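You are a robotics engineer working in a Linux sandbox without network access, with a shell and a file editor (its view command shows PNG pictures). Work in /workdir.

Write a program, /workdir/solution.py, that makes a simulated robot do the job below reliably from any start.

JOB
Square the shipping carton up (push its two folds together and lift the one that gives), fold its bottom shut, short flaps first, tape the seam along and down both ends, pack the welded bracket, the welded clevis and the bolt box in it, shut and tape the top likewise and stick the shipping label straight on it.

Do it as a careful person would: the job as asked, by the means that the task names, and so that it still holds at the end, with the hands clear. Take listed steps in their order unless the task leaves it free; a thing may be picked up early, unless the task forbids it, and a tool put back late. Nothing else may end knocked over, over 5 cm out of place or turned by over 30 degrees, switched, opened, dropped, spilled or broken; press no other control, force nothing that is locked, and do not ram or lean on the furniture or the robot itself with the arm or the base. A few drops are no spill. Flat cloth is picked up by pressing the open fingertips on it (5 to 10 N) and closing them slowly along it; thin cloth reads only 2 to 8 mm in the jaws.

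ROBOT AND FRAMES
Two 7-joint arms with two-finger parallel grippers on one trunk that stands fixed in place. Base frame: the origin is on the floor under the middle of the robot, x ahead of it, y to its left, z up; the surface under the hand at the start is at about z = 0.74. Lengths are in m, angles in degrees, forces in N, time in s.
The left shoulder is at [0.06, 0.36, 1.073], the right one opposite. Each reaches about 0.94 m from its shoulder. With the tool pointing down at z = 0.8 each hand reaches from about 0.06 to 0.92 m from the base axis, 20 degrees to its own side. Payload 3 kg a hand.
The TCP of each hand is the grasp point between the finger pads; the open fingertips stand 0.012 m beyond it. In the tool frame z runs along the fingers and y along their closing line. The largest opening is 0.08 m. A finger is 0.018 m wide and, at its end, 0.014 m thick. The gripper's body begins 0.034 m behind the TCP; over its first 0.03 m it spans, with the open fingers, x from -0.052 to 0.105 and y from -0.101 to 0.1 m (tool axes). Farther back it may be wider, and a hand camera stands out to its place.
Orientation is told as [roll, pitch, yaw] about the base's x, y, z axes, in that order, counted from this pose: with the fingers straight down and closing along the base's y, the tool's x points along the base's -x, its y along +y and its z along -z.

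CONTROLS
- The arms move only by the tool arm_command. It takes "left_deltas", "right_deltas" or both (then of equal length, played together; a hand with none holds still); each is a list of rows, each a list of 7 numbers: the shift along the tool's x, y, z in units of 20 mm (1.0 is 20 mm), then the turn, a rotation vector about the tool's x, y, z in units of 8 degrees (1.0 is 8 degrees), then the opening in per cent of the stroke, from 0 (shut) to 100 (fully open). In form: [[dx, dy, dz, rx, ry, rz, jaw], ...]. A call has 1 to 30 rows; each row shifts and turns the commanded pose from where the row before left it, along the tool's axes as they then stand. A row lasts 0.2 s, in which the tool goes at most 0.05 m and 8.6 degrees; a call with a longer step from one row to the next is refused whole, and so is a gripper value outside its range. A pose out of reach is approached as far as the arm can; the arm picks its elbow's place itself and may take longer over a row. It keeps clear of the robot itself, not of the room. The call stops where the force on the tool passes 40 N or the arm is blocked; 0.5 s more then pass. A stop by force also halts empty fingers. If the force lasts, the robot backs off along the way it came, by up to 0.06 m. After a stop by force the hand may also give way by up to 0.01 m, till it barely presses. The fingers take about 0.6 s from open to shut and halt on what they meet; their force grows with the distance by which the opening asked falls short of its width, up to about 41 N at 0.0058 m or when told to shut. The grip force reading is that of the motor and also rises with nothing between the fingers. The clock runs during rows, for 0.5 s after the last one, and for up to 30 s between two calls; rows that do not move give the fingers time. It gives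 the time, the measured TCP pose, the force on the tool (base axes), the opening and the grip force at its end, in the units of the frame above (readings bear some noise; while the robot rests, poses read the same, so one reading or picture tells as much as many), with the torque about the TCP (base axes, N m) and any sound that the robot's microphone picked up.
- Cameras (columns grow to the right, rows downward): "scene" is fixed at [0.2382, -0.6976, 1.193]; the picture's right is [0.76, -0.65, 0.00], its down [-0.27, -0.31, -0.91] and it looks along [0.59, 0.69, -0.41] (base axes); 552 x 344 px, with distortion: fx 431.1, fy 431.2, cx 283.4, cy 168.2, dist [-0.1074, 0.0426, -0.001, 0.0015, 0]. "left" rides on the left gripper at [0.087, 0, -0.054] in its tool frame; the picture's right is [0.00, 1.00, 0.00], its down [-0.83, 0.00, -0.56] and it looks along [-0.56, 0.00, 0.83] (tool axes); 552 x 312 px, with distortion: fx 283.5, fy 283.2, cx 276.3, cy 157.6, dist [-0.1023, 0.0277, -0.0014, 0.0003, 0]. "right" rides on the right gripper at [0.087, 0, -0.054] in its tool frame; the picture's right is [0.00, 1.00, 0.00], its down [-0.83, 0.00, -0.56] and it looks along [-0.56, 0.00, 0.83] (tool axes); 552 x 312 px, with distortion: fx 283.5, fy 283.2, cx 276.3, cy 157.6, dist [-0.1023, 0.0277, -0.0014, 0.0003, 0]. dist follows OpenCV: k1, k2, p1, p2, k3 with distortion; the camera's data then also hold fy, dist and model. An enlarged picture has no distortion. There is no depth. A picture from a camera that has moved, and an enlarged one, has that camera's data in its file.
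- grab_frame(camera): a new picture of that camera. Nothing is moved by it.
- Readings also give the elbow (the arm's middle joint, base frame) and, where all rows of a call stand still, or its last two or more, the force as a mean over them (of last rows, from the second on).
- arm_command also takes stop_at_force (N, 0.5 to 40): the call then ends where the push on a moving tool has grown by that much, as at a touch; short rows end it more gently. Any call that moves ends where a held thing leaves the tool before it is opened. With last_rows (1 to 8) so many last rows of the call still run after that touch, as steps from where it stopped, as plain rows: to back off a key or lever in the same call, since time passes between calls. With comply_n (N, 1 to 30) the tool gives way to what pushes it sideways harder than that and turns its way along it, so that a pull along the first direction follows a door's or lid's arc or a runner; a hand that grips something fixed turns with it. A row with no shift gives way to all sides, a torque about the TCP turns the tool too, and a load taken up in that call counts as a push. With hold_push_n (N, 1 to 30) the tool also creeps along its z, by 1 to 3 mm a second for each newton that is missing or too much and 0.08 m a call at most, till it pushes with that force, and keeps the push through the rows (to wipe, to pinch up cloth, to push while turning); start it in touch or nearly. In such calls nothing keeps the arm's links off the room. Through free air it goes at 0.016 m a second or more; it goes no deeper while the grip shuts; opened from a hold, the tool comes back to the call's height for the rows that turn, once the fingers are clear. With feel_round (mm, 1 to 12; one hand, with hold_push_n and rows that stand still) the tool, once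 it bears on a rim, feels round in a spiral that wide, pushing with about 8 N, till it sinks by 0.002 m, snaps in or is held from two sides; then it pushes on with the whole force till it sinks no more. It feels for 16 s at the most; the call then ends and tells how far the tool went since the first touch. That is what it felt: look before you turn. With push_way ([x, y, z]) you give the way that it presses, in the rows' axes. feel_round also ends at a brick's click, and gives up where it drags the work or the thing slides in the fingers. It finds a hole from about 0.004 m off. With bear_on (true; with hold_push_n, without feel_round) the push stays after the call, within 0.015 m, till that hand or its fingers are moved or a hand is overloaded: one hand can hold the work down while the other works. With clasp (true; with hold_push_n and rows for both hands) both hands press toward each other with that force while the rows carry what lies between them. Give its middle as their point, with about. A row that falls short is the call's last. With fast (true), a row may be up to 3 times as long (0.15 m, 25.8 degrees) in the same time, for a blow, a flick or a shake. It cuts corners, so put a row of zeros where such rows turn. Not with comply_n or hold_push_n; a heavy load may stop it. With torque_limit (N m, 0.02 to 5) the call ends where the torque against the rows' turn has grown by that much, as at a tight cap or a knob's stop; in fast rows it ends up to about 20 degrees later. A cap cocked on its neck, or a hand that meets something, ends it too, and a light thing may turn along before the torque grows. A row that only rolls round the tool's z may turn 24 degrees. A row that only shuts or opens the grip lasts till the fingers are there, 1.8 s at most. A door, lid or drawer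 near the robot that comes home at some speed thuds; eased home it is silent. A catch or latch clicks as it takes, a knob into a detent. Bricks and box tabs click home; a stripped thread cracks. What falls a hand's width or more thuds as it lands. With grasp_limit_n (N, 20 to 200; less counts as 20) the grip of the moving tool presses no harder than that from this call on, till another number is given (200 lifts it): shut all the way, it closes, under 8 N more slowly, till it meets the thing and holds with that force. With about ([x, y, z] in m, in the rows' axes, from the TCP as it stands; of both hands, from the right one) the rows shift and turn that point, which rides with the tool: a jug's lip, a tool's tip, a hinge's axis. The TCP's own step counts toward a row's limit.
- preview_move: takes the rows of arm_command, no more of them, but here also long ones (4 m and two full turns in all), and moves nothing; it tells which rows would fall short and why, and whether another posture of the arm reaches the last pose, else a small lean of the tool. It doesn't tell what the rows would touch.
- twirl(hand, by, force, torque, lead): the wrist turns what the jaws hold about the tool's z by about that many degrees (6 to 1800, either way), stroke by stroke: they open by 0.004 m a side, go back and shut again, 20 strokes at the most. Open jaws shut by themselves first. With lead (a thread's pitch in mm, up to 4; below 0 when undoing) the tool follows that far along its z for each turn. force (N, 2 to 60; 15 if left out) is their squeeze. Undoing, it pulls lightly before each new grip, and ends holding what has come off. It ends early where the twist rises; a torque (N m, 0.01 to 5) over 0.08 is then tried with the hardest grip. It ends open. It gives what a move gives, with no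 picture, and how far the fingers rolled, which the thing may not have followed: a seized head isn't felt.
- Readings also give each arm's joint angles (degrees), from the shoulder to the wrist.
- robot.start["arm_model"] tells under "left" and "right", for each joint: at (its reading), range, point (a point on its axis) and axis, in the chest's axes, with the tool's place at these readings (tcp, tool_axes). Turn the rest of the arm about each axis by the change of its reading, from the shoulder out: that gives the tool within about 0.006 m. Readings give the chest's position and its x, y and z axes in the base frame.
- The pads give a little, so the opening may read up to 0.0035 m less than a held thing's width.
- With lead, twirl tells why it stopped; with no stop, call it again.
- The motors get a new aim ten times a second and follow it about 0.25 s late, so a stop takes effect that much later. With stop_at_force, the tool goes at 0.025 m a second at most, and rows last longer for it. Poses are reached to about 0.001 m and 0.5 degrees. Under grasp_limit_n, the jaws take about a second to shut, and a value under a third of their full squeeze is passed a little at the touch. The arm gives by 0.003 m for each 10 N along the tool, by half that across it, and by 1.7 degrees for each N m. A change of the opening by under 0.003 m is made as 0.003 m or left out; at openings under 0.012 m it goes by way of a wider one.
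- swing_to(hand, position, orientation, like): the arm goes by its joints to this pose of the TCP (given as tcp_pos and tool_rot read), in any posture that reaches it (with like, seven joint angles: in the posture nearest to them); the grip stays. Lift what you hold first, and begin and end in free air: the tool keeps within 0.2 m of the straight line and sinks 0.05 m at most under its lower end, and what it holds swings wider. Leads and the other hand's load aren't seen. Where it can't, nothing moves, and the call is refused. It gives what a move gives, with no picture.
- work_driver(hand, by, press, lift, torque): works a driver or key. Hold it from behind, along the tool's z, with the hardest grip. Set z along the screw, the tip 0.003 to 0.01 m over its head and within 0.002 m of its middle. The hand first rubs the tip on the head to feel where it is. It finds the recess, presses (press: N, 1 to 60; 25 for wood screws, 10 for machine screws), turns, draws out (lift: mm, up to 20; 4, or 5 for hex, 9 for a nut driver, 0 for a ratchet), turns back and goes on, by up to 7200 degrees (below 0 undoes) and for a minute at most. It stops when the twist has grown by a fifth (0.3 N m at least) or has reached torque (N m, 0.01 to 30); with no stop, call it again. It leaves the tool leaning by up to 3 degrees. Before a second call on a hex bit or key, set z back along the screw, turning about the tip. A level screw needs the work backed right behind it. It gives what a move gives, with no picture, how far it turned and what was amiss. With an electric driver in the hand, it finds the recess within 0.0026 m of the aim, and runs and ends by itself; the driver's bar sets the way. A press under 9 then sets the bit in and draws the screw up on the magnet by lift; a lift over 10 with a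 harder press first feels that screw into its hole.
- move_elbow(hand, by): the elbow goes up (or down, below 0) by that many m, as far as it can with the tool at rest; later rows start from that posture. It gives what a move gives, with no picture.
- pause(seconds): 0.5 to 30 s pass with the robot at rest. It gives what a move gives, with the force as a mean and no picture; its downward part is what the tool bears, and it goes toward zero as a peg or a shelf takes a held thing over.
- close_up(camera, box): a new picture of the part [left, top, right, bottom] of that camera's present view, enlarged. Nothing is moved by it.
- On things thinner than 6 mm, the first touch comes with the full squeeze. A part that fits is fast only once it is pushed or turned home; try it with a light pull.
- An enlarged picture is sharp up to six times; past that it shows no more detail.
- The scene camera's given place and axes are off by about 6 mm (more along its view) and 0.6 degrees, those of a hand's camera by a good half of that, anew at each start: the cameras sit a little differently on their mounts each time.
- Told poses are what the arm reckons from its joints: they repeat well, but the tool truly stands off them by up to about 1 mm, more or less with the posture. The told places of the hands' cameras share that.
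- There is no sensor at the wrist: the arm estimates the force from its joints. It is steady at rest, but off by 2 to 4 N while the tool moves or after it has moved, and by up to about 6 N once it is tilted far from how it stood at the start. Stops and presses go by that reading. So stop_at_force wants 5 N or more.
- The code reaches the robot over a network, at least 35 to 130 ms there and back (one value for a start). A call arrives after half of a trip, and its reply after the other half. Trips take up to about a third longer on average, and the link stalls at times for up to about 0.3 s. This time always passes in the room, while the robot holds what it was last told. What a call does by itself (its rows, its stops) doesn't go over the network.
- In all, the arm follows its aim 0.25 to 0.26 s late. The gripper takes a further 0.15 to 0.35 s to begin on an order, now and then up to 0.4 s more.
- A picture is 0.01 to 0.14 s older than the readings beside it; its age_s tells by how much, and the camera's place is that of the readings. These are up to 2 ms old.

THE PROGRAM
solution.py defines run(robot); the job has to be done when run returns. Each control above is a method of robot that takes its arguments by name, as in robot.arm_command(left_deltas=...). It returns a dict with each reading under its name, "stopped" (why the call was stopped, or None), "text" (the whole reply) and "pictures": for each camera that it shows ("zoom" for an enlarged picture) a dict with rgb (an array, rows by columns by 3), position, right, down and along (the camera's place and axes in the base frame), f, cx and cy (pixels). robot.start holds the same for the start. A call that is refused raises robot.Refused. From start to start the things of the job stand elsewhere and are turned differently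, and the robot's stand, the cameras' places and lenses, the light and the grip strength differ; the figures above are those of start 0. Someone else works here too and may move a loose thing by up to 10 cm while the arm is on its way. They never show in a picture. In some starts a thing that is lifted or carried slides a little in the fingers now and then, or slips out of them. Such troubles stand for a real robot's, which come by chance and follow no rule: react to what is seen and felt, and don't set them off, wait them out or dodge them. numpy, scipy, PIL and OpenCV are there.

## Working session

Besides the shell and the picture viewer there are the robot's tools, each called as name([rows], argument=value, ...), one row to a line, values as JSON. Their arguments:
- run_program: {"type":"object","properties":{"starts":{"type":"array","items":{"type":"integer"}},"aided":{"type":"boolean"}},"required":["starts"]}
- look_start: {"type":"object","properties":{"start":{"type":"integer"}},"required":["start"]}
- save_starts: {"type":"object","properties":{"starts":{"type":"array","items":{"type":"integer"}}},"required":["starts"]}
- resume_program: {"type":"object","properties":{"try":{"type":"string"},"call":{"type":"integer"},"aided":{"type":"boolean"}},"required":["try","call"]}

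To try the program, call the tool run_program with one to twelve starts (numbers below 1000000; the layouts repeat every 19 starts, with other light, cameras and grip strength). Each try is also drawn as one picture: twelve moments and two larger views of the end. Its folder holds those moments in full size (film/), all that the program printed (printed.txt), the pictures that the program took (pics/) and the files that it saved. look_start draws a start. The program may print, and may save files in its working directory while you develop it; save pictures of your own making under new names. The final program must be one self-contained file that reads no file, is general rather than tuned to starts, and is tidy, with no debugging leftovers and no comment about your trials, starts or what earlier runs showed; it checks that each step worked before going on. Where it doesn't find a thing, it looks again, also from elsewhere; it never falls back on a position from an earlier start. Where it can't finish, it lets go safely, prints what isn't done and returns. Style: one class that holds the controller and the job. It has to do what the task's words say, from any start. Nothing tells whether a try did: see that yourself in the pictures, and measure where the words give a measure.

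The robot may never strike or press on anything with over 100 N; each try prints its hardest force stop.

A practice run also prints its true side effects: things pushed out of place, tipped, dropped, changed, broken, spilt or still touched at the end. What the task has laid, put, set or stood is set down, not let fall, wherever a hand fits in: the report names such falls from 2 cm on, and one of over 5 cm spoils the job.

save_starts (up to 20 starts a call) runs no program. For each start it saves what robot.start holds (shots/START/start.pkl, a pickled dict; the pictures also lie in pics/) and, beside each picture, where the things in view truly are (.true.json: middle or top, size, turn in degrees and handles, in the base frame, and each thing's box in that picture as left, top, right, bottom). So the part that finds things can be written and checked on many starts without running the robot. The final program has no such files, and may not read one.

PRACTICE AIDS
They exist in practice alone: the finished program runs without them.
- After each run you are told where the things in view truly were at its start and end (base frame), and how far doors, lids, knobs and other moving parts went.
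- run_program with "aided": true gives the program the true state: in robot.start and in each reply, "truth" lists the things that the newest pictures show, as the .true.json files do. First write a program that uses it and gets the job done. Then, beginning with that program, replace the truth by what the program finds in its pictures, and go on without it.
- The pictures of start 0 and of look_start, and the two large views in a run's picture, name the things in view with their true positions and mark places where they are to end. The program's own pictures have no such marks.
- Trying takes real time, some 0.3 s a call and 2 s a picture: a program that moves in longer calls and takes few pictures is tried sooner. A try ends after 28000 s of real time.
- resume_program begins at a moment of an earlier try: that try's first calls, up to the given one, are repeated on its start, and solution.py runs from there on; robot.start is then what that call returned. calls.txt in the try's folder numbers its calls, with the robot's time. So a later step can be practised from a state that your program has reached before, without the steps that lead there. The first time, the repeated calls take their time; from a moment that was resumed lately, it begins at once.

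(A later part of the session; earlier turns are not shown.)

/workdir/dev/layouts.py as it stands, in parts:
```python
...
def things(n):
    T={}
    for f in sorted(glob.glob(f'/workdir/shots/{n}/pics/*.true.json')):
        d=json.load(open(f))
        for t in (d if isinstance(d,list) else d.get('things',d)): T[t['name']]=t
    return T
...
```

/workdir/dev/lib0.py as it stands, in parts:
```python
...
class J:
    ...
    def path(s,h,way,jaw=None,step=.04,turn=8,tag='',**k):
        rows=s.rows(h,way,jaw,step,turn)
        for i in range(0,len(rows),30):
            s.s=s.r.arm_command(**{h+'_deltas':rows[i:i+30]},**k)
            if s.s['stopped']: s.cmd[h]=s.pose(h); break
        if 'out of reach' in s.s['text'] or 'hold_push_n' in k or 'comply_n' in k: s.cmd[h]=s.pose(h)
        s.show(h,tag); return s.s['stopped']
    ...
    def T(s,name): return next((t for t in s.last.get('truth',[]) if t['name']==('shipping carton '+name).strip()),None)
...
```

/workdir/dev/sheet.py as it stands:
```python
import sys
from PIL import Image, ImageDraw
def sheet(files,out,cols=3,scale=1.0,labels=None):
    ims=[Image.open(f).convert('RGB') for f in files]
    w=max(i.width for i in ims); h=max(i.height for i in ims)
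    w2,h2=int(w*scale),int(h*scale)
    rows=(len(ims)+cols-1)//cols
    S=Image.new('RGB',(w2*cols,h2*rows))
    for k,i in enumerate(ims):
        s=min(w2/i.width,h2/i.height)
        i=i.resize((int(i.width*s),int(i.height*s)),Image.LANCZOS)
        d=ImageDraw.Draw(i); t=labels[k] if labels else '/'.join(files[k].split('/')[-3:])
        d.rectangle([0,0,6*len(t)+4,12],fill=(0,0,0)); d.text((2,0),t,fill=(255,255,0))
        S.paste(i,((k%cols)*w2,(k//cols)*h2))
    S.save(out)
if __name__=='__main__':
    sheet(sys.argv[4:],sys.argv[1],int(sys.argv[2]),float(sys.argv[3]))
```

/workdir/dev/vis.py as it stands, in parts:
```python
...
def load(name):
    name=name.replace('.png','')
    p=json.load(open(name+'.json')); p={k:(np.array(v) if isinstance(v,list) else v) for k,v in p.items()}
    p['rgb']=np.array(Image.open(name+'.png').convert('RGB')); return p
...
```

View /workdir/out/a.png

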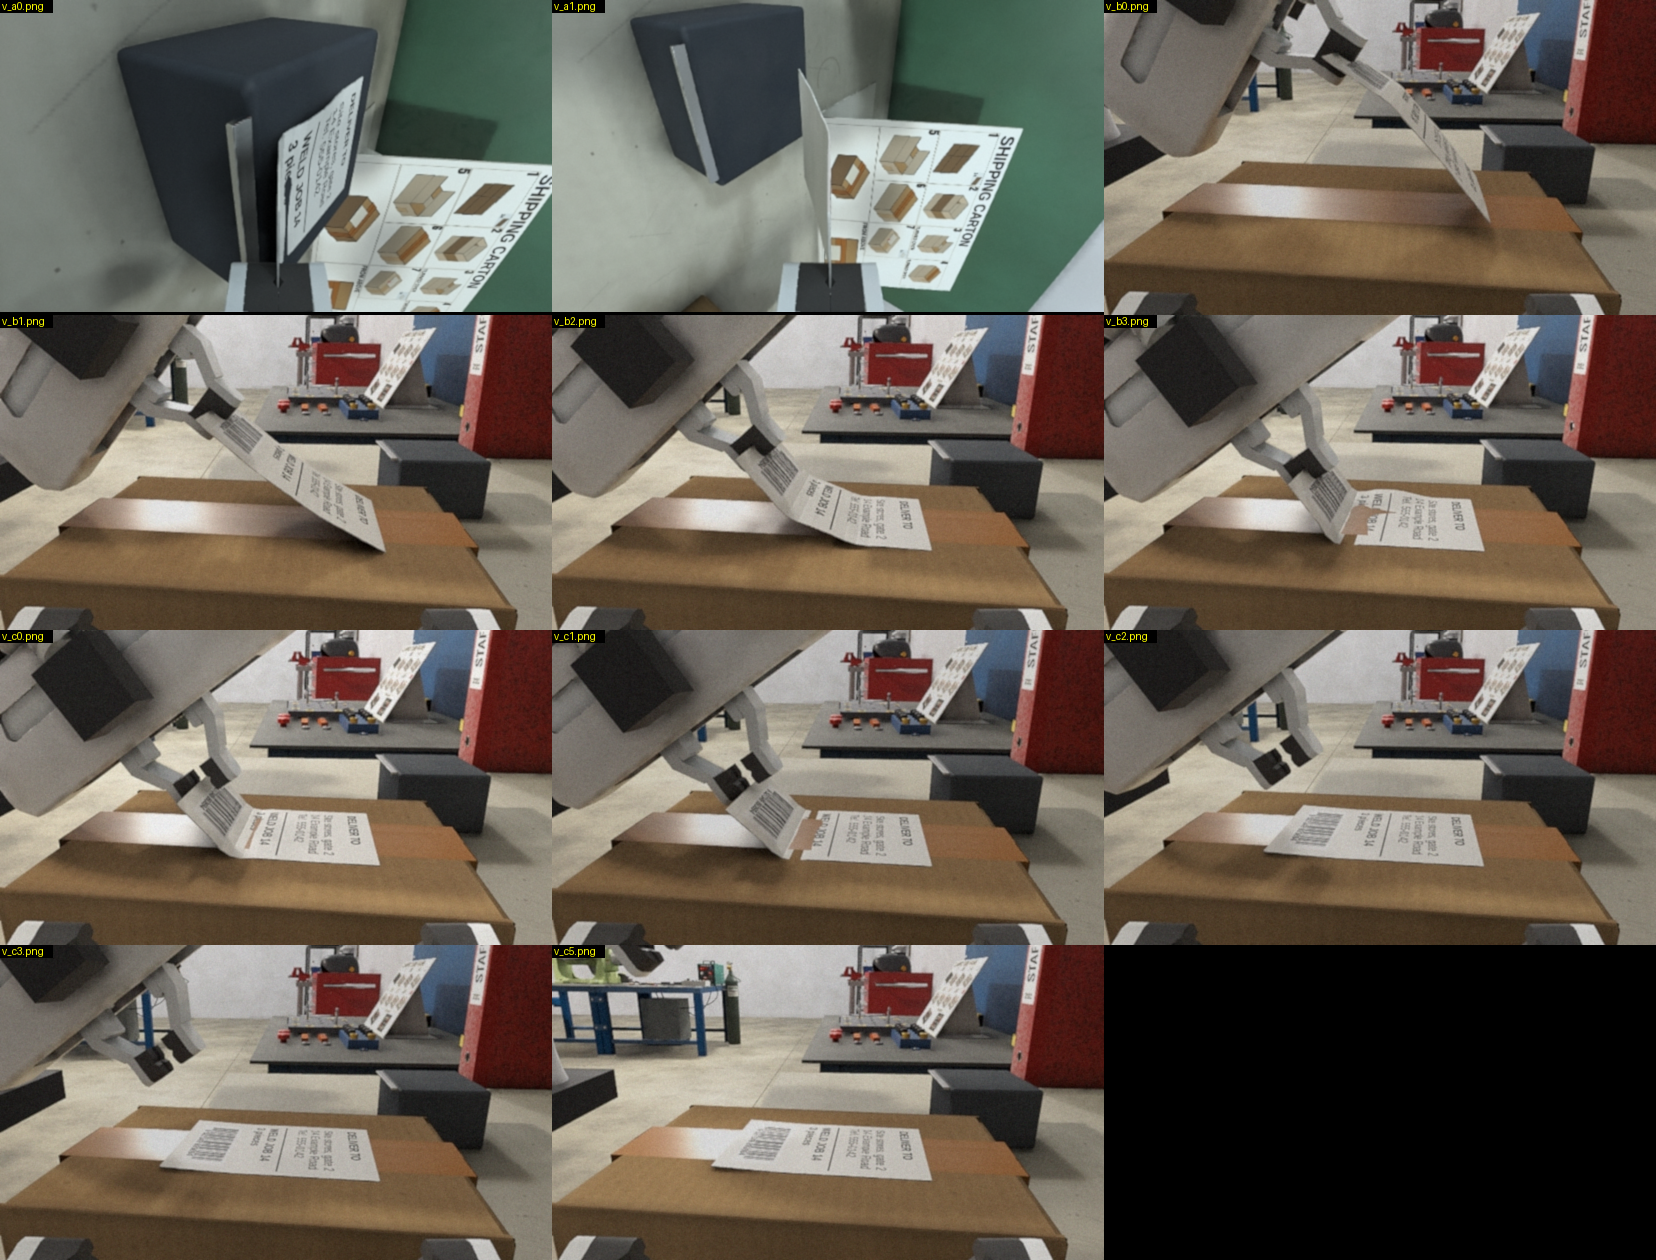

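```bash
cd /workdir
python3 dev/sheet.py out/a.png 5 0.6 $(for i in $(seq 0 18); do ls shots/$i/pics/*right.png; done); python3 -c "import cv2; print(cv2.__version__, hasattr(cv2,'SIFT_create'))"; cat dev/vis.py; cat dev/layouts.py | head -30
```

```text
4.12.0 True
import numpy as np, json, cv2
from PIL import Image
def load(name):
    name=name.replace('.png','')
    p=json.load(open(name+'.json')); p={k:(np.array(v) if isinstance(v,list) else v) for k,v in p.items()}
    p['rgb']=np.array(Image.open(name+'.png').convert('RGB')); return p
def project(p,X):
    X=np.asarray(X,float); v=(X-p['position'])@np.column_stack([p['right'],p['down'],p['along']])
    x=v[...,0]/v[...,2]; y=v[...,1]/v[...,2]
    if 'dist' in p:
        k1,k2,p1,p2,k3=p['dist']; r=x*x+y*y; g=1+k1*r+k2*r*r+k3*r**3
        x,y=x*g+2*p1*x*y+p2*(r+2*x*x),y*g+p1*(r+2*y*y)+2*p2*x*y
    return np.stack([p['f']*x+p['cx'],p.get('fy',p['f'])*y+p['cy']],-1)
def ray(p,uv):
    K=np.array([[p['f'],0,p['cx']],[0,p.get('fy',p['f']),p['cy']],[0,0,1]])
    x=cv2.undistortPoints(np.array(uv,float).reshape(-1,1,2),K,np.array(p.get('dist',np.zeros(5)),float)).reshape(-1,2)
    d=np.c_[x,np.ones(len(x))]@np.array([p['right'],p['down'],p['along']]); return d/np.linalg.norm(d,axis=1,keepdims=True)
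def tri(obs):
    A=np.zeros((3,3));b=np.zeros(3)
    for p,uv in obs:
        d=ray(p,[uv])[0]; M=np.eye(3)-np.outer(d,d); A+=M; b+=M@p['position']
    return np.linalg.solve(A,b)
def ortho(p,o,ex,ey,xr,yr,res=0.0004,grid=0.01):
    xs=np.arange(xr[0],xr[1],res); ys=np.arange(yr[1],yr[0],-res)
    X=np.array(o)+xs[None,:,None]*np.array(ex)+ys[:,None,None]*np.array(ey)
    uv=project(p,X).astype(np.float32)
    im=cv2.remap(p['rgb'],uv[...,0],uv[...,1],cv2.INTER_CUBIC)
    if grid:
        ov=im.copy()
        for g in np.arange(np.ceil(xr[0]/grid),xr[1]/grid):
            c=int(round((g*grid-xr[0])/res)); cv2.line(ov,(c,0),(c,len(ys)),(0,255,255),1); cv2.putText(im,str(int(round(g*grid*1000))),(c-8,10),0,.3,(255,255,255))
        for g in np.arange(np.ceil(yr[0]/grid),yr[1]/grid):
            c=int(round((yr[1]-g*grid)/res)); cv2.line(ov,(0,c),(len(xs),c),(0,255,255),1); cv2.putText(im,str(int(round(g*grid*1000))),(0,c+3),0,.3,(255,255,255))
        im=cv2.addWeighted(im,.75,ov,.25,0)
    return im
import json,glob,numpy as np,cv2
from PIL import Image
def things(n):
    T={}
    for f in sorted(glob.glob(f'/workdir/shots/{n}/pics/*.true.json')):
        d=json.load(open(f))
        for t in (d if isinstance(d,list) else d.get('things',d)): T[t['name']]=t
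    return T
if __name__=='__main__':
    ims=[]
    for n in range(19):
        T=things(n); S=330; im=np.full((int(.55*S),int(1.35*S),3),255,np.uint8)
        P=lambda x,y:(int((.5-y)*S),int((1.0-x)*S))
        for x in(.52,.6,.7,.8,.9): cv2.line(im,P(x,.5),P(x,-.85),(225,225,225))
        for y in np.arange(-.8,.5,.1): cv2.line(im,P(.45,y),P(1,y),(150,150,150) if abs(y)<.01 else (225,225,225))
        row=f'{n:2d} '
        for k,col in(('shipping carton',(170,120,50)),('welded bracket',(0,0,255)),('welded clevis',(200,180,0)),('bolt box',(0,160,0)),('label feeder',(0,0,0)),('shipping label',(255,0,255)),('tape gun',(255,0,0))):
            t=next((v for m,v in T.items() if m==k or (k=='tape gun' and 'gun' in m and 'size' in v)),None)
            if t is None: row+='   ?  |'; continue
            c=np.array(t['centre'][:2]); a=np.radians(t['yaw']); u=np.array([np.cos(a),np.sin(a)]); v=np.array([-u[1],u[0]]); L,W=t['size'][:2]
            if k=='shipping carton': c=c+u*.075; L,W=.37,.251
            cv2.polylines(im,[np.array([P(*(c+i*u*L/2+j*v*W/2)) for i,j in((1,1),(1,-1),(-1,-1),(-1,1))])],True,col)
            if k!='shipping label': row+='%.2f %5.2f %4.0f |'%(*t['centre'][:2],t['yaw'])
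        print(row); cv2.putText(im,str(n),(3,15),0,.5,(0,0,0)); cv2.rectangle(im,(0,0),(im.shape[1]-1,im.shape[0]-1),(0,0,0)); ims.append(im)
    ims+= [ims[0]*0]*2
    Image.fromarray(np.vstack([np.hstack(ims[i:i+3]) for i in range(0,21,3)])).save('/workdir/out/a.png')
```

View /workdir/out/a.png

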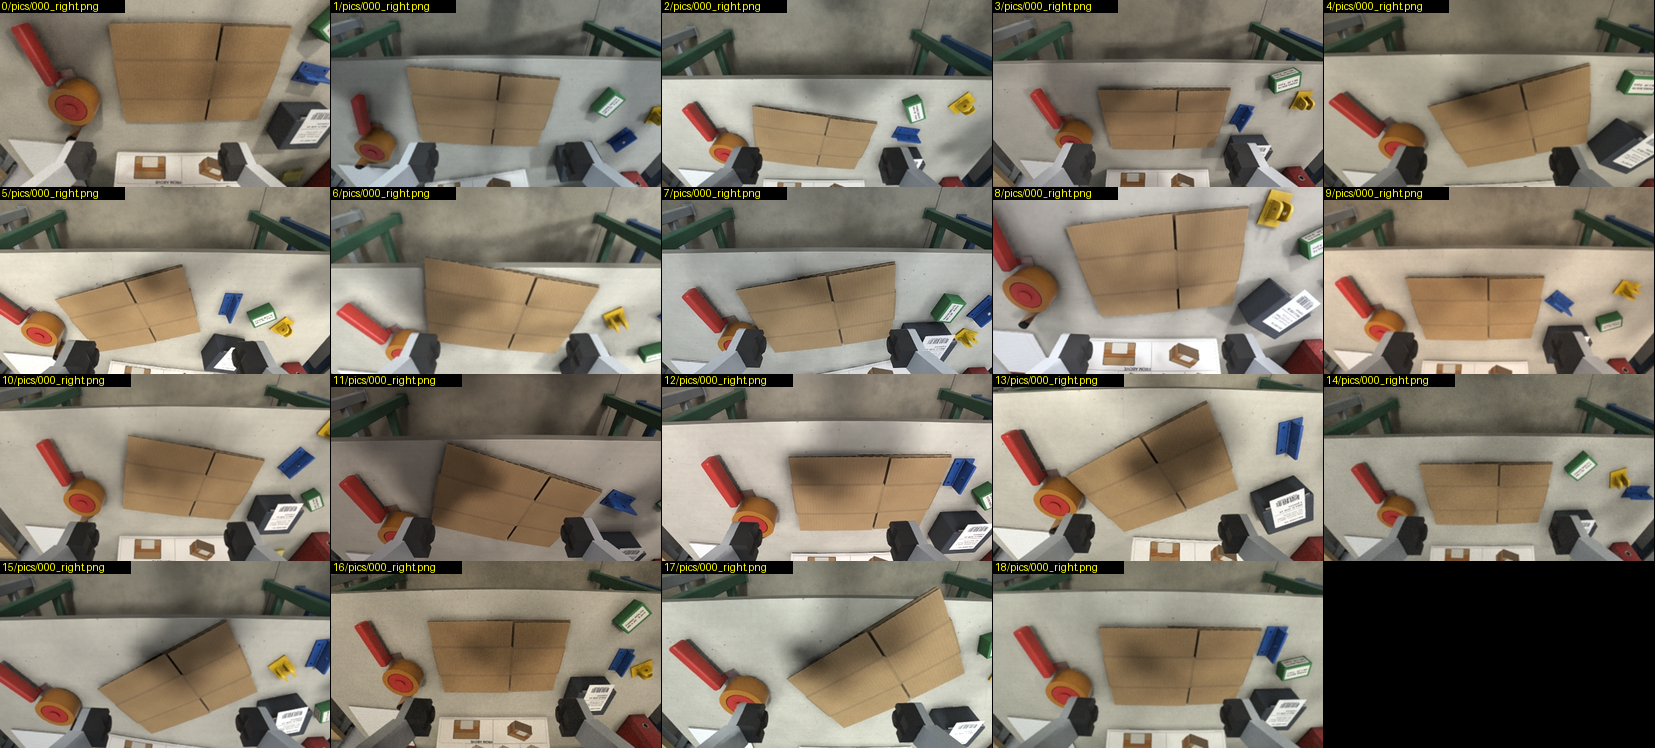

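save_starts(starts=[19,20,21,22,23,24,25,26,27,28,29,30,31,32,33,34,35,36,37])

```text
shots/19: start.pkl, pics/000_scene.true.json, pics/000_right.true.json, pics/000_left.true.json
shots/20: start.pkl, pics/000_scene.true.json, pics/000_right.true.json, pics/000_left.true.json
shots/21: start.pkl, pics/000_scene.true.json, pics/000_right.true.json, pics/000_left.true.json
shots/22: start.pkl, pics/000_scene.true.json, pics/000_right.true.json, pics/000_left.true.json
shots/23: start.pkl, pics/000_scene.true.json, pics/000_right.true.json, pics/000_left.true.json
shots/24: start.pkl, pics/000_scene.true.json, pics/000_right.true.json, pics/000_left.true.json
shots/25: start.pkl, pics/000_scene.true.json, pics/000_right.true.json, pics/000_left.true.json
shots/26: start.pkl, pics/000_scene.true.json, pics/000_right.true.json, pics/000_left.true.json
shots/27: start.pkl, pics/000_scene.true.json, pics/000_right.true.json, pics/000_left.true.json
shots/28: start.pkl, pics/000_scene.true.json, pics/000_right.true.json, pics/000_left.true.json
shots/29: start.pkl, pics/000_scene.true.json, pics/000_right.true.json, pics/000_left.true.json
shots/30: start.pkl, pics/000_scene.true.json, pics/000_right.true.json, pics/000_left.true.json
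shots/31: start.pkl, pics/000_scene.true.json, pics/000_right.true.json, pics/000_left.true.json
shots/32: start.pkl, pics/000_scene.true.json, pics/000_right.true.json, pics/000_left.true.json
shots/33: start.pkl, pics/000_scene.true.json, pics/000_right.true.json, pics/000_left.true.json
shots/34: start.pkl, pics/000_scene.true.json, pics/000_right.true.json, pics/000_left.true.json
shots/35: start.pkl, pics/000_scene.true.json, pics/000_right.true.json, pics/000_left.true.json
shots/36: start.pkl, pics/000_scene.true.json, pics/000_right.true.json, pics/000_left.true.json
shots/37: start.pkl, pics/000_scene.true.json, pics/000_right.true.json, pics/000_left.true.json
```

```bash
cd /workdir; python3 dev/layouts.py; cp out/a.png out/layouts.png; python3 - <<'E'
import sys; sys.path.insert(0,'dev')
from layouts import things
import pickle,numpy as np
for n in (0,19,1,20,6,25,12,31,17,36):
    s=pickle.load(open(f'shots/{n}/start.pkl','rb')); T=things(n)
    print(n,s['left_tcp_pos'],s['right_tcp_pos'],s['chest position'],T['shipping carton']['centre'],T['shipping carton']['yaw'],T.get('bolt box',{}).get('centre'),np.round(s['pictures']['scene']['position'],2),s['pictures']['left']['f'],s['pictures']['left']['rgb'].shape)
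E
python3 dev/sheet.py out/b.png 5 0.6 $(for i in $(seq 19 37); do ls shots/$i/pics/*left.png; done)
```

```text
 0 0.73 -0.07  -90 |0.71  0.13 -101 |0.71  0.28   32 |0.59  0.11  147 |0.85  0.14  -90 |   ?  |
 1 0.74 -0.09  -95 |0.85  0.29  -32 |0.75  0.36 -174 |0.69  0.17  154 |   ?  |   ?  |
 2 0.78 -0.29 -101 |0.73 -0.06 -101 |0.61  0.08  -38 |0.61 -0.07   27 |0.85 -0.06  -90 |   ?  |
 3 0.73 -0.17  -90 |0.70 -0.01  169 |0.65  0.17    1 |0.57  0.07  -69 |   ?  |   ?  |
 4 0.70 -0.17  -73 |0.65  0.19  -88 |0.77  0.25 -128 |0.58  0.01  -92 |0.77  0.05 -118 |   ?  |
 5 0.71 -0.32  -73 |0.69 -0.11   -3 |0.78  0.08  149 |0.72 -0.01  123 |   ?  |   ?  |
 6 0.68 -0.21 -101 |0.67  0.17 -119 |0.68 -0.00   35 |0.82  0.18  114 |0.85 -0.03 -109 |   ?  |
 7 0.69 -0.20  -79 |0.69  0.17  160 |0.81  0.17 -112 |0.68  0.05  170 |   ?  |   ?  |
 8 0.72 -0.09  -84 |0.77  0.33   53 |0.59  0.06  172 |0.65  0.18  -57 |0.82  0.13 -124 |   ?  |
 9 0.73 -0.23  -90 |0.69 -0.06 -128 |0.65  0.13 -104 |0.77  0.12  112 |0.85 -0.01  -90 |   ?  |
10 0.77 -0.17 -101 |0.67  0.05  148 |0.58  0.12 -111 |0.81  0.17   39 |0.85  0.04  -90 |   ?  |
11 0.74 -0.20 -110 |0.69  0.00 -113 |0.76  0.28   50 |0.69  0.15  -27 |0.88  0.05  -93 |   ?  |
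12 0.78 -0.23  -90 |0.70 -0.08 -180 |0.72  0.17   44 |0.77  0.03 -138 |0.90 -0.01  -90 |0.79 -0.61   10 |
13 0.71 -0.20  -62 |0.62  0.03 -163 |0.61  0.27  123 |0.59  0.16   81 |0.80  0.07  -60 |   ?  |
14 0.73 -0.17  -90 |0.72  0.24   88 |0.66  0.15   22 |0.61  0.01  144 |0.85  0.04  -90 |   ?  |
15 0.69 -0.21  -58 |0.61  0.07    7 |0.66 -0.01 -131 |0.83  0.20   26 |0.82  0.03  -75 |   ?  |
16 0.73 -0.23  -90 |0.73  0.08  176 |0.77  0.17  121 |0.58  0.03  146 |   ?  |   ?  |
17 0.67 -0.23  -54 |0.83  0.16  144 |0.70  0.04    2 |0.61 -0.04  111 |   ?  |0.74 -0.64   26 |
18 0.73 -0.28  -90 |0.64 -0.13 -179 |0.63  0.09 -176 |0.71 -0.05  -74 |0.85 -0.06  -90 |0.74 -0.66   10 |
0 [0.6229, 0.2678, 1.0078] [0.6248, -0.2279, 1.0302] [0.0001, 0.0, 1.0731] [0.73, -0.075, 0.742] -90.0 [0.587, 0.106, 0.756] [ 0.24 -0.7   1.19] 283.5 (312, 552, 3)
19 [0.4634, 0.2264, 0.9991] [0.5151, -0.1935, 1.0279] [-0.0, -0.0001, 1.073] [0.73, -0.075, 0.742] -90.0 [0.587, 0.106, 0.756] [ 0.29 -0.75  1.14] 283.5 (312, 552, 3)
1 [0.5633, 0.267, 1.0819] [0.5211, -0.1246, 1.0448] [-0.0001, 0.0, 1.073] [0.743, -0.088, 0.742] -95.0 [0.693, 0.172, 0.756] [0.22 0.78 1.06] 283.5 (312, 552, 3)
20 [0.4969, 0.2723, 1.0583] [0.5621, -0.1571, 0.9816] [-0.0001, -0.0, 1.0732] [0.743, -0.088, 0.742] -95.0 [0.693, 0.172, 0.756] [0.12 0.69 1.07] 283.5 (312, 552, 3)
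6 [0.6124, 0.1515, 0.9978] [0.4527, -0.3001, 0.9794] [-0.0001, -0.0, 1.073] [0.675, -0.211, 0.742] -101.0 [0.816, 0.178, 0.756] [ 0.51 -0.42  1.82] 283.5 (312, 552, 3)
25 [0.5454, 0.1796, 0.9826] [0.5238, -0.3568, 1.0257] [-0.0001, 0.0001, 1.073] [0.675, -0.211, 0.742] -101.0 [0.816, 0.178, 0.756] [ 0.09 -0.83  1.23] 283.5 (312, 552, 3)
12 [0.6468, 0.1371, 1.0772] [0.5614, -0.4017, 1.0072] [0.0, -0.0001, 1.0729] [0.78, -0.225, 0.742] -90.0 [0.774, 0.029, 0.756] [0.16 0.46 1.18] 283.5 (312, 552, 3)
31 [0.6754, 0.1599, 1.0312] [0.5664, -0.3673, 1.0407] [0.0, -0.0, 1.0731] [0.78, -0.225, 0.742] -90.0 [0.774, 0.029, 0.756] [ 0.32 -0.9   1.1 ] 283.5 (312, 552, 3)
17 [0.518, 0.0898, 1.046] [0.5304, -0.4103, 0.9961] [-0.0001, 0.0, 1.0731] [0.669, -0.227, 0.742] -54.0 [0.612, -0.038, 0.756] [-0.14 -1.06  1.12] 283.5 (312, 552, 3)
36 [0.5388, 0.1236, 1.0715] [0.4954, -0.2922, 1.0028] [0.0001, -0.0, 1.073] [0.669, -0.227, 0.742] -54.0 [0.612, -0.038, 0.756] [ 0.2  -1.19  1.41] 283.5 (312, 552, 3)
```

View /workdir/out/layouts.png

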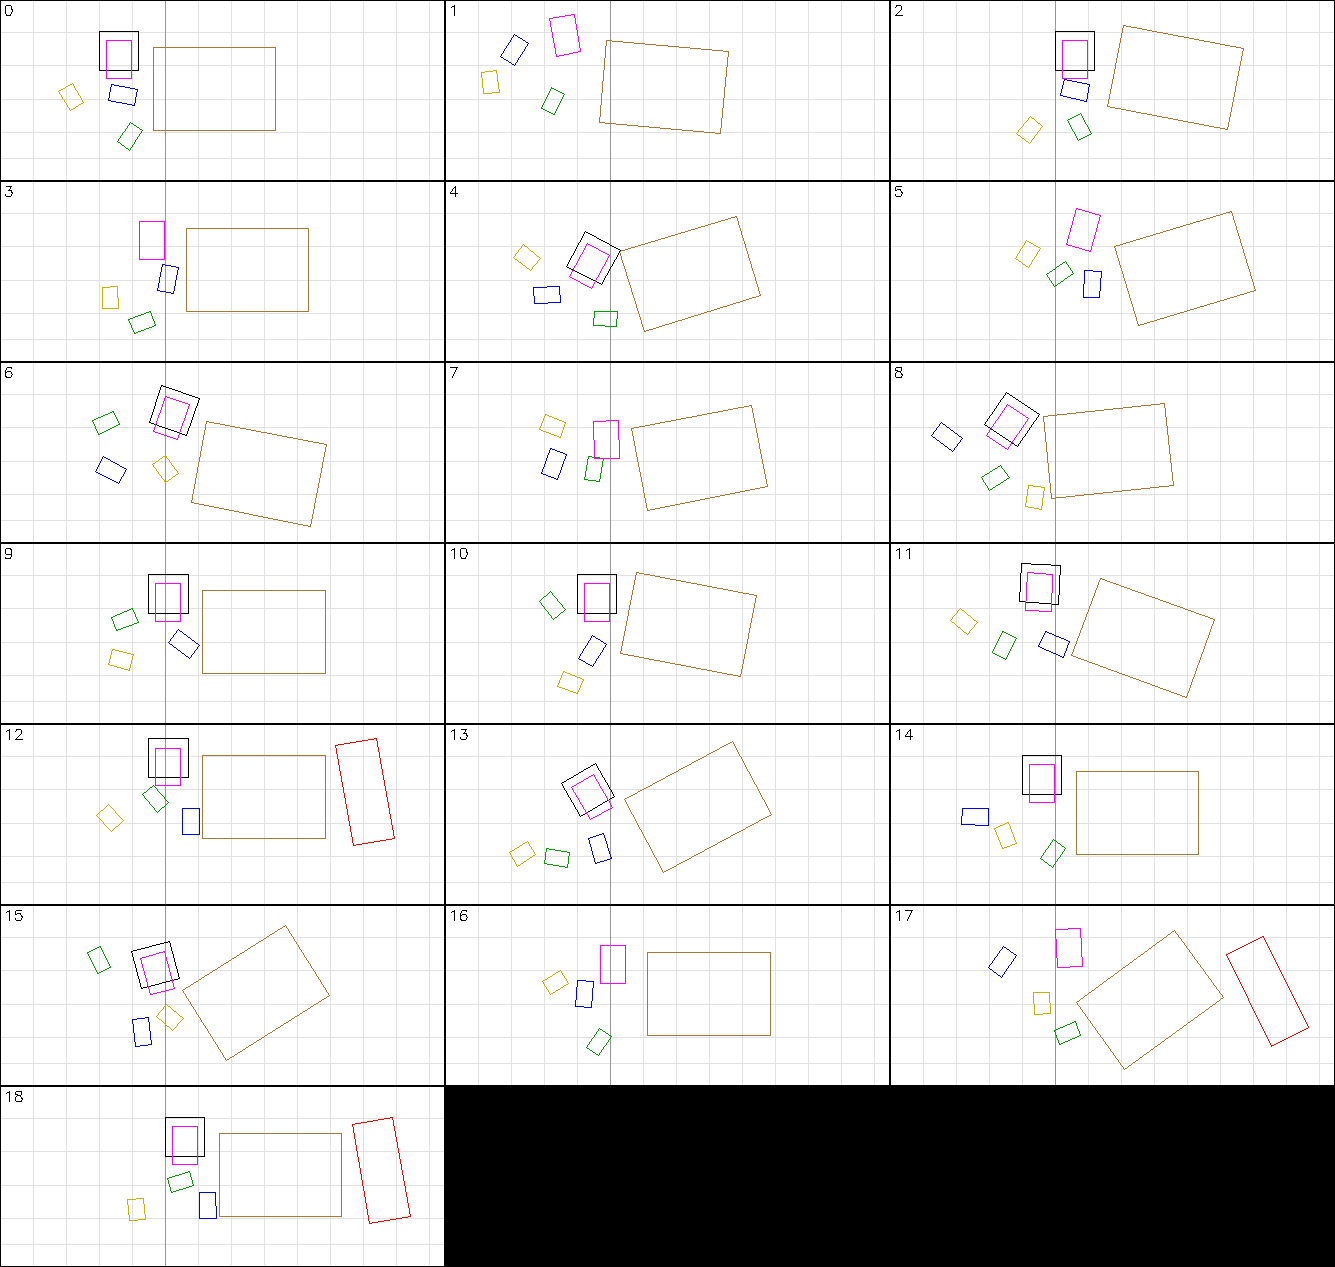

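View /workdir/out/b.png

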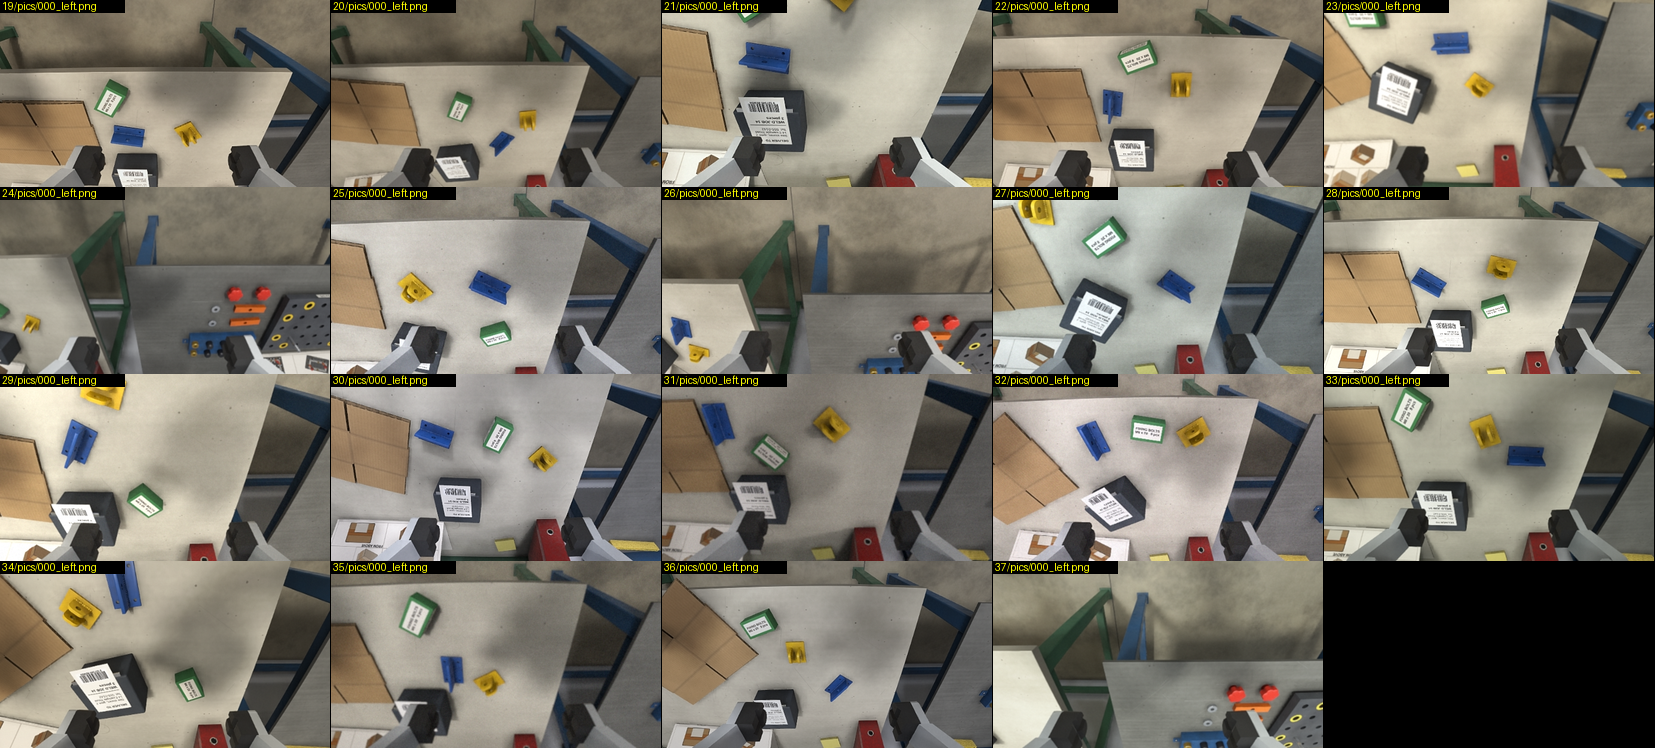

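```bash
cd /workdir; for r in 019 022 023 027 028; do echo "## $r"; sed -n '/^def run/,$p' runs/${r}_start0/solution.py; done; cut -c1-230 runs/022_start0/log.txt | tail -42
```

```text
## 019
def run(robot):
    j=J(robot); RL=rpy([0,0,-90]); RR=rpy([0,0,90]); x=0.654
    show=j.show; j.show=lambda *a:None
    j.go('left',[0.6,0.25,1.0],RL,jaw=60)
    j.go('right',[0.73,-0.15,0.80],RR,jaw=100)
    j.go('right',[0.73,-0.15,0.768]); j.go('right',[0.73,-0.15,0.758]); show('right'); j.by('right',[-.08,0,0],step=.01); show('right'); j.by('right',[0,0,0.05],jaw=60)
    j.pic('scene','a'); c=j.T('')['centre']; x=c[0]; j.log(c,j.T('')['yaw'])
    yl=c[1]+0.117; yr=c[1]-0.2695
    j.move2((np.array([x,yl+.006,.8]),RL),(np.array([x,yr-.006,.8]),RR)); j.move2((np.array([x,yl+.006,.753]),RL),(np.array([x,yr-.006,.753]),RR),step=.02)
    def at(th,sq):
        t=np.radians(th); d=0.15*(1-np.cos(t)); box=max(0,.043-.055/np.tan(t)); r=np.interp(th,[50,100],[.15,.14])
        return (np.array([x,yl-sq-0.7*d+box,.753]),RL),(np.array([x,yr+sq+0.3*d,0.753+r*(np.sin(t)-np.sin(np.radians(2)))]),RR)
    sq=0; th0=2
    j.move2(*at(2,0))
    for th,ft in[(2,15),(2,24),(2.3,28),(3.5,28),(5,28),(7,22),(10,16),(15,12),(20,9),(26,8),(32,7),(38,6),(44,6),(50,6),(56,5),(62,5),(68,5),(74,5),(80,5),(86,5),(92,5),(98,5),(104,5)]:
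        F=(j.s['left_force'][1]-j.s['right_force'][1])/2
        s1=sq+np.clip((ft-F)/2000,-.006,.008)*(th<55)-(.000125*(th-th0) if th<55 else 0)
        j.arc(lambda t:at(th0+(th-th0)*t,sq+(s1-sq)*t),4); sq,th0=s1,th
        L,R=j.pose('left')[0],j.pose('right')[0]
        j.log(th,'sq %.1f'%(sq*1e3),'FL',j.s['left_force'][1:],'FR',j.s['right_force'][1:],'gap %.1f z %.1f'%((L[1]-R[1])*1e3,R[2]*1e3),j.s['stopped'] or '',end=' ')
        if j.s['stopped']: return
        if th in(20,50,68,86,104): j.pic('scene','b%03d'%th); j.truth('left wall',short=True)
        else: j.log()
    j.show=show
    j.by('right',[0,0,.03],step=.005); j.by('left',[0,.03,.05]); j.by('left',[0,.05,.15])
    j.pic('scene','c'); j.truth('wall',short=True); j.log(j.T(''))
    j.by('right',[0,0,-.06],stop_at_force=5,tag='touch')
    p0=j.pose('right')[0]; th0=np.arcsin(min(1,(p0[2]-.012-.748)/.15)); j.log('th0',np.degrees(th0))
    f=lambda t:(p0+[0,.15*(np.cos(th0)-np.cos(t)),.15*(np.sin(t)-np.sin(th0))-.002],None)
    for a,b in((np.degrees(th0),90),(90,138),(138,100)):
        j.path('right',[f(t) for t in np.radians(np.linspace(a,b,int(abs(b-a)/2.5)))],hold_push_n=5,tag=str(b))
        j.pic('scene','d%d'%a); j.truth('wall',short=True); j.log(j.T(''))
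    j.by('right',[0,0,.04],step=.005)
    j.pic('scene','e'); j.truth('wall',short=True); j.log(j.T(''))
## 022
def run(robot):
    j=J(robot); tau=6; RL=rot([1,0,0],-tau)@rpy([0,0,-90]); RR=rot([1,0,0],tau)@rpy([0,0,90]); x=0.654
    show=j.show; j.show=lambda *a:None
    yl=-.075+0.117+.001; yr=-.075-0.2695-.001; zl=.7435+.0105; zr=.7487+.0105
    j.move2((np.array([x,yl+.006,.8]),RL),(np.array([x,yr-.006,.8]),RR)); j.move2((np.array([x,yl+.006,zl]),RL),(np.array([x,yr-.006,zr]),RR),step=.02)
    def at(th,sq):
        t=np.radians(th); d=0.15*(1-np.cos(min(t,1.05))); d2=0.15*(1-np.cos(t))-d
        away=max(0,.041-.058/np.tan(t))+np.interp(th,[95,120],[0,.12]); up=np.interp(th,[100,120],[0,.1])
        return (np.array([x-.5*up,yl-sq*np.cos(min(t,1.5))-d+away,zl+up]),RL),(np.array([x,yr+d2+sq*np.cos(t),zr+.15*(np.sin(t)-np.sin(np.radians(2)))-sq*np.sin(t)]),RR)
    sq=0; th0=2
    j.move2(*at(2,0))
    for th,ft in[(2,12),(2.5,22),(5,24),(10,24),(15,22),(20,20),(27,16),(34,14),(41,13),(48,13),(55,13),(61,13),(67,13),(73,13),(80,13),(87,13),(95,13),(103,12),(111,10),(120,8),(130,6),(138,5),(125,5),(110,5),(95,4)]:
        F=np.array(j.s['right_force'][1:])@[-np.cos(np.radians(th0)),np.sin(np.radians(th0))]
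        s1=sq+np.clip((ft-F)/2200,-.006,.008)
        j.arc(lambda t:at(th0+(th-th0)*t,sq+(s1-sq)*t),4); sq,th0=s1,th
        L,R=j.pose('left')[0],j.pose('right')[0]
        if th<48: continue
        j.log(th,'sq %.1f'%(sq*1e3),'FL',j.s['left_force'][1:],'FR',j.s['right_force'][1:],'y %.1f %.1f z %.1f'%(L[1]*1e3,R[1]*1e3,R[2]*1e3),j.s['stopped'] or '',end=' ')
        if j.s['stopped']: return
        if th in(61,73,87,103,120,138): j.pic('scene','b%03d'%th); j.truth('left wall','right wall',short=True)
        else: j.log()
    j.by('right',[0,-.005,.03],step=.005)
    j.pic('scene','e'); j.truth('wall',short=True); j.log(j.T(''))
## 023
def run(robot):
    j=J(robot); show=j.show; j.show=lambda *a:None
    j.by('left',[0,.01,.08]); j.by('right',[0,-.08,0.02])
    c=np.array([.654,-.169,.74+.085]); 
    a,b=clasp(c+[0,0,.06],.114+.03,-45); j.jaw={'left':70,'right':70}; j.move2(a,b)
    j.move2(*clasp(c,.114+.015,-45)); j.show=show
    j.move2(*clasp(c,.114-.001,-45),step=.003,tag='touch')
    j.move2(*clasp(c,.114-.006,-45),step=.003,tag='sq'); j.pic('scene','a'); j.truth('wall',short=True)
    j.move2(*clasp(c+[0,0,.09],.114-.006,-45),step=.02,tag='lift'); j.pic('scene','b'); j.truth('wall',short=True)
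    j.arc(lambda t:clasp(c+[0,0,.09],.114-.006,-45+90*t),15,tag='turn'); j.pic('scene','c'); j.truth('wall',short=True); j.log(j.T(''))
    c2=np.array([.654+.008,-.169,.74+.1255])
    j.move2(*clasp(c2,.114-.006,45),step=.01,tag='down'); j.pic('scene','d'); j.truth('wall',short=True); j.log(j.T(''))
    j.show=lambda *a:None
    j.move2(*clasp(c2,.114+.02,45),step=.005); j.move2(*clasp(c2+[0,0,.15],.114+.04,0))
    j.pic('scene','e'); j.truth('carton',short=True); j.log(j.T(''))
## 027
def run(robot):
    j=J(robot); show=j.show; j.show=lambda *a:None
    c=np.array([.6525,-.169]); j.jaw={'left':100,'right':100}
    def F(tag,*n):
        j.log(tag,j.s['left_force'],j.s['right_force'],j.s['stopped'] or '','REACH' if 'reach' in j.s['text'] else '',end=' '); j.pic('scene',tag); j.truth(*(n or ['bottom flap']),short=True)
        assert not j.s["stopped"]
    B=Box(c,-90,.866)
    S=lambda *a,**k:(B.short(-1,*a,lean=0,lat=0,**k),B.short(1,*a,lean=0,lat=0,**k))
    j.move2(*[up(P,.08) for P in S(0,off=.015)]); j.move2(*S(0,off=.015),step=.02); show('left'); show('right'); F('a1')
    j.move2(*S(0,off=.002),step=.01); th0=0
    for th in(45,90,120):
        j.arc(lambda t:S(th0+(th-th0)*t),8); th0=th; F('b%03d'%th)
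    j.arc(lambda t:S(120-65*t,off=.004*t),8); j.move2(*[up(P,.08) for P in S(55,off=.004)]); F('c0','bottom flap','wall'); j.log(j.T(''))
    j.jaw['right']=40
    j.move2((np.array([.6,.1,1.08]),hand(100,15)),(np.array([c[0]-.075,c[1],1.05]),hand(-90)))
    j.go('right',[c[0]-.074,c[1],.972]); j.grip('right',0)
    p,R=j.cmd['right']; c3=np.r_[c,p[2]]
    j.path('right',[(c3+rot([0,0,1],a)@(p-c3),rot([0,0,1],a)@R) for a in np.arange(5,71,5)])
    j.grip('right',60); j.by('right',[0,0,.07]); F('c1','wall'); j.log(j.T(''))
    B=boxof(j); R=hand(B.a-90); j.log(B.c,B.a); j.jaw['right']=100
    j.move2(up(B.long(1,0,off=.06,lean=55),.08),(B.at(0,-.04,.11),R)); j.move2(B.long(1,0,off=.015,lean=55),(B.at(0,-.04,.06),R))
    j.go('right',B.at(0,-.04,.012-.002),step=.008); F('c2')
    th0=0; j.go('left',*B.long(1,0,off=.002,lean=55))
    for th in(15,40,70):
        j.path('left',[B.long(1,t,lean=55) for t in np.linspace(th0,th,6)[1:]]); th0=th; F('d%03d'%th)
    j.by('right',[0,0,.1],step=.02); F('e0'); j.log(j.T(''))
## 028
def run(robot):
    j=J(robot); show=j.show; j.show=lambda *a:None
    B=Box([.6471,-.1679],-20,.866); R=hand(B.a-90); j.jaw={'left':100,'right':100}
    j.move2(up(B.long(1,0,off=.06,lean=55),.08),(B.at(0,-.04,.11),R)); j.move2(B.long(1,0,r=.066,off=.015,lean=55),(B.at(0,-.04,.06),R))
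    j.go('right',B.at(0,-.04,.012-.002),step=.008); F(j,'c2')
    j.go('right',B.at(0,-.04,.012-.02),step=.005); F(j,'c3')
    P=lambda t:B.long(1,t,lean=55,r=np.interp(t,[0,50,90],[.066,.048,.048]))
    th0=0; j.go('left',*B.long(1,0,r=.066,off=.002,lean=55))
    for th in(15,30,50):
        j.path('left',[P(t) for t in np.linspace(th0,th,6)[1:]]); th0=th; F(j,'d%03d'%th)
    j.by('right',[0,0,.12],step=.02); F(j,'e0')
    j.move2(P(50),up(B.long(-1,0,off=.06,lean=55),.1)); j.move2(P(50),B.long(-1,0,off=.012,lean=55,r=.066)); j.move2(P(50),B.long(-1,0,off=.002,lean=55,r=.066)); F(j,'e1')
    Q=lambda t:B.long(-1,t,lean=55,r=np.interp(t,[0,50,90],[.066,.048,.048]))
    j.arc(lambda t:(P(50+20*t),Q(50*t)),10); F(j,'f0')
    j.arc(lambda t:(P(70+22*t),Q(50+42*t)),10); F(j,'f1')
    j.arc(lambda t:(up(P(92-50*t),.01*t),up(Q(92-50*t),.01*t)),8); F(j,'f2')
48 sq 6.7 FL [15.5, -0.3] FR [-10.4, 8.5] y -4.5 -346.0 z 865.3  
55 sq 6.6 FL [13.7, -1.4] FR [-9.2, 7.6] y -18.5 -346.2 z 876.6  
61 sq 7.3 FL [10.9, -1.7] FR [-7.5, 3.9] y -23.5 -344.3 z 881.8  left wall 58.2; right wall 58.2; 
67 sq 10.0 FL [6.5, 3.9] FR [-11.1, 9.4] y -18.4 -331.1 z 888.6  
73 sq 10.0 FL [5.3, 6.6] FR [-9.7, 11.6] y -11.7 -317.4 z 894.6  left wall 69.4; right wall 69.4; 
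80 sq 9.6 FL [6.3, 5.6] FR [-8.6, 14.2] y -1.9 -299.0 z 899.8  
87 sq 8.4 FL [5.9, 5.3] FR [-6.9, 14.6] y 6.2 -281.5 z 903.3  left wall 83.5; right wall 83.5; 
95 sq 7.6 FL [6.4, 3.7] FR [-4.0, 15.6] y 15.6 -260.7 z 904.3  
103 sq 6.1 FL [1.4, 0.1] FR [-0.7, 14.3] y 60.1 -237.8 z 902.8  right wall 100.3; left wall 100.3; 
111 sq 4.4 FL [2.1, -0.1] FR [2.1, 14.0] y 107.4 -217.4 z 897.7  
120 sq 1.7 FL [0.9, -0.3] FR [0.1, 4.5] y 161.9 -196.3 z 886.6  right wall 120.0; left wall 120.0; 
130 sq 2.7 FL [1.7, -0.2] FR [0.1, 2.6] y 177.2 -175.4 z 868.8  
138 sq 4.0 FL [1.2, -0.3] FR [-8.0, 21.2] y 192.7 -166.3 z 862.7  right wall 135.0; left wall 135.0; 
125 sq 2.5 FL [2.7, 0.1] FR [0.3, 0.1] y 169.3 -187.3 z 875.0  
110 sq 4.7 FL [1.2, -0.9] FR [2.2, 5.5] y 101.6 -221.7 z 894.0  
95 sq 3.8 FL [1.7, -0.3] FR [0.6, 6.8] y 12.8 -259.3 z 903.3  
back wall 97.0; left wall 83.0; right wall 83.0; 
{'name': 'shipping carton', 'centre': [0.654, -0.16, 0.742], 'size': [0.22, 0.101, 0.004], 'yaw': -90.0, 'tilt': 0, 'foot_top_z': [0.74, 0.743]}
```

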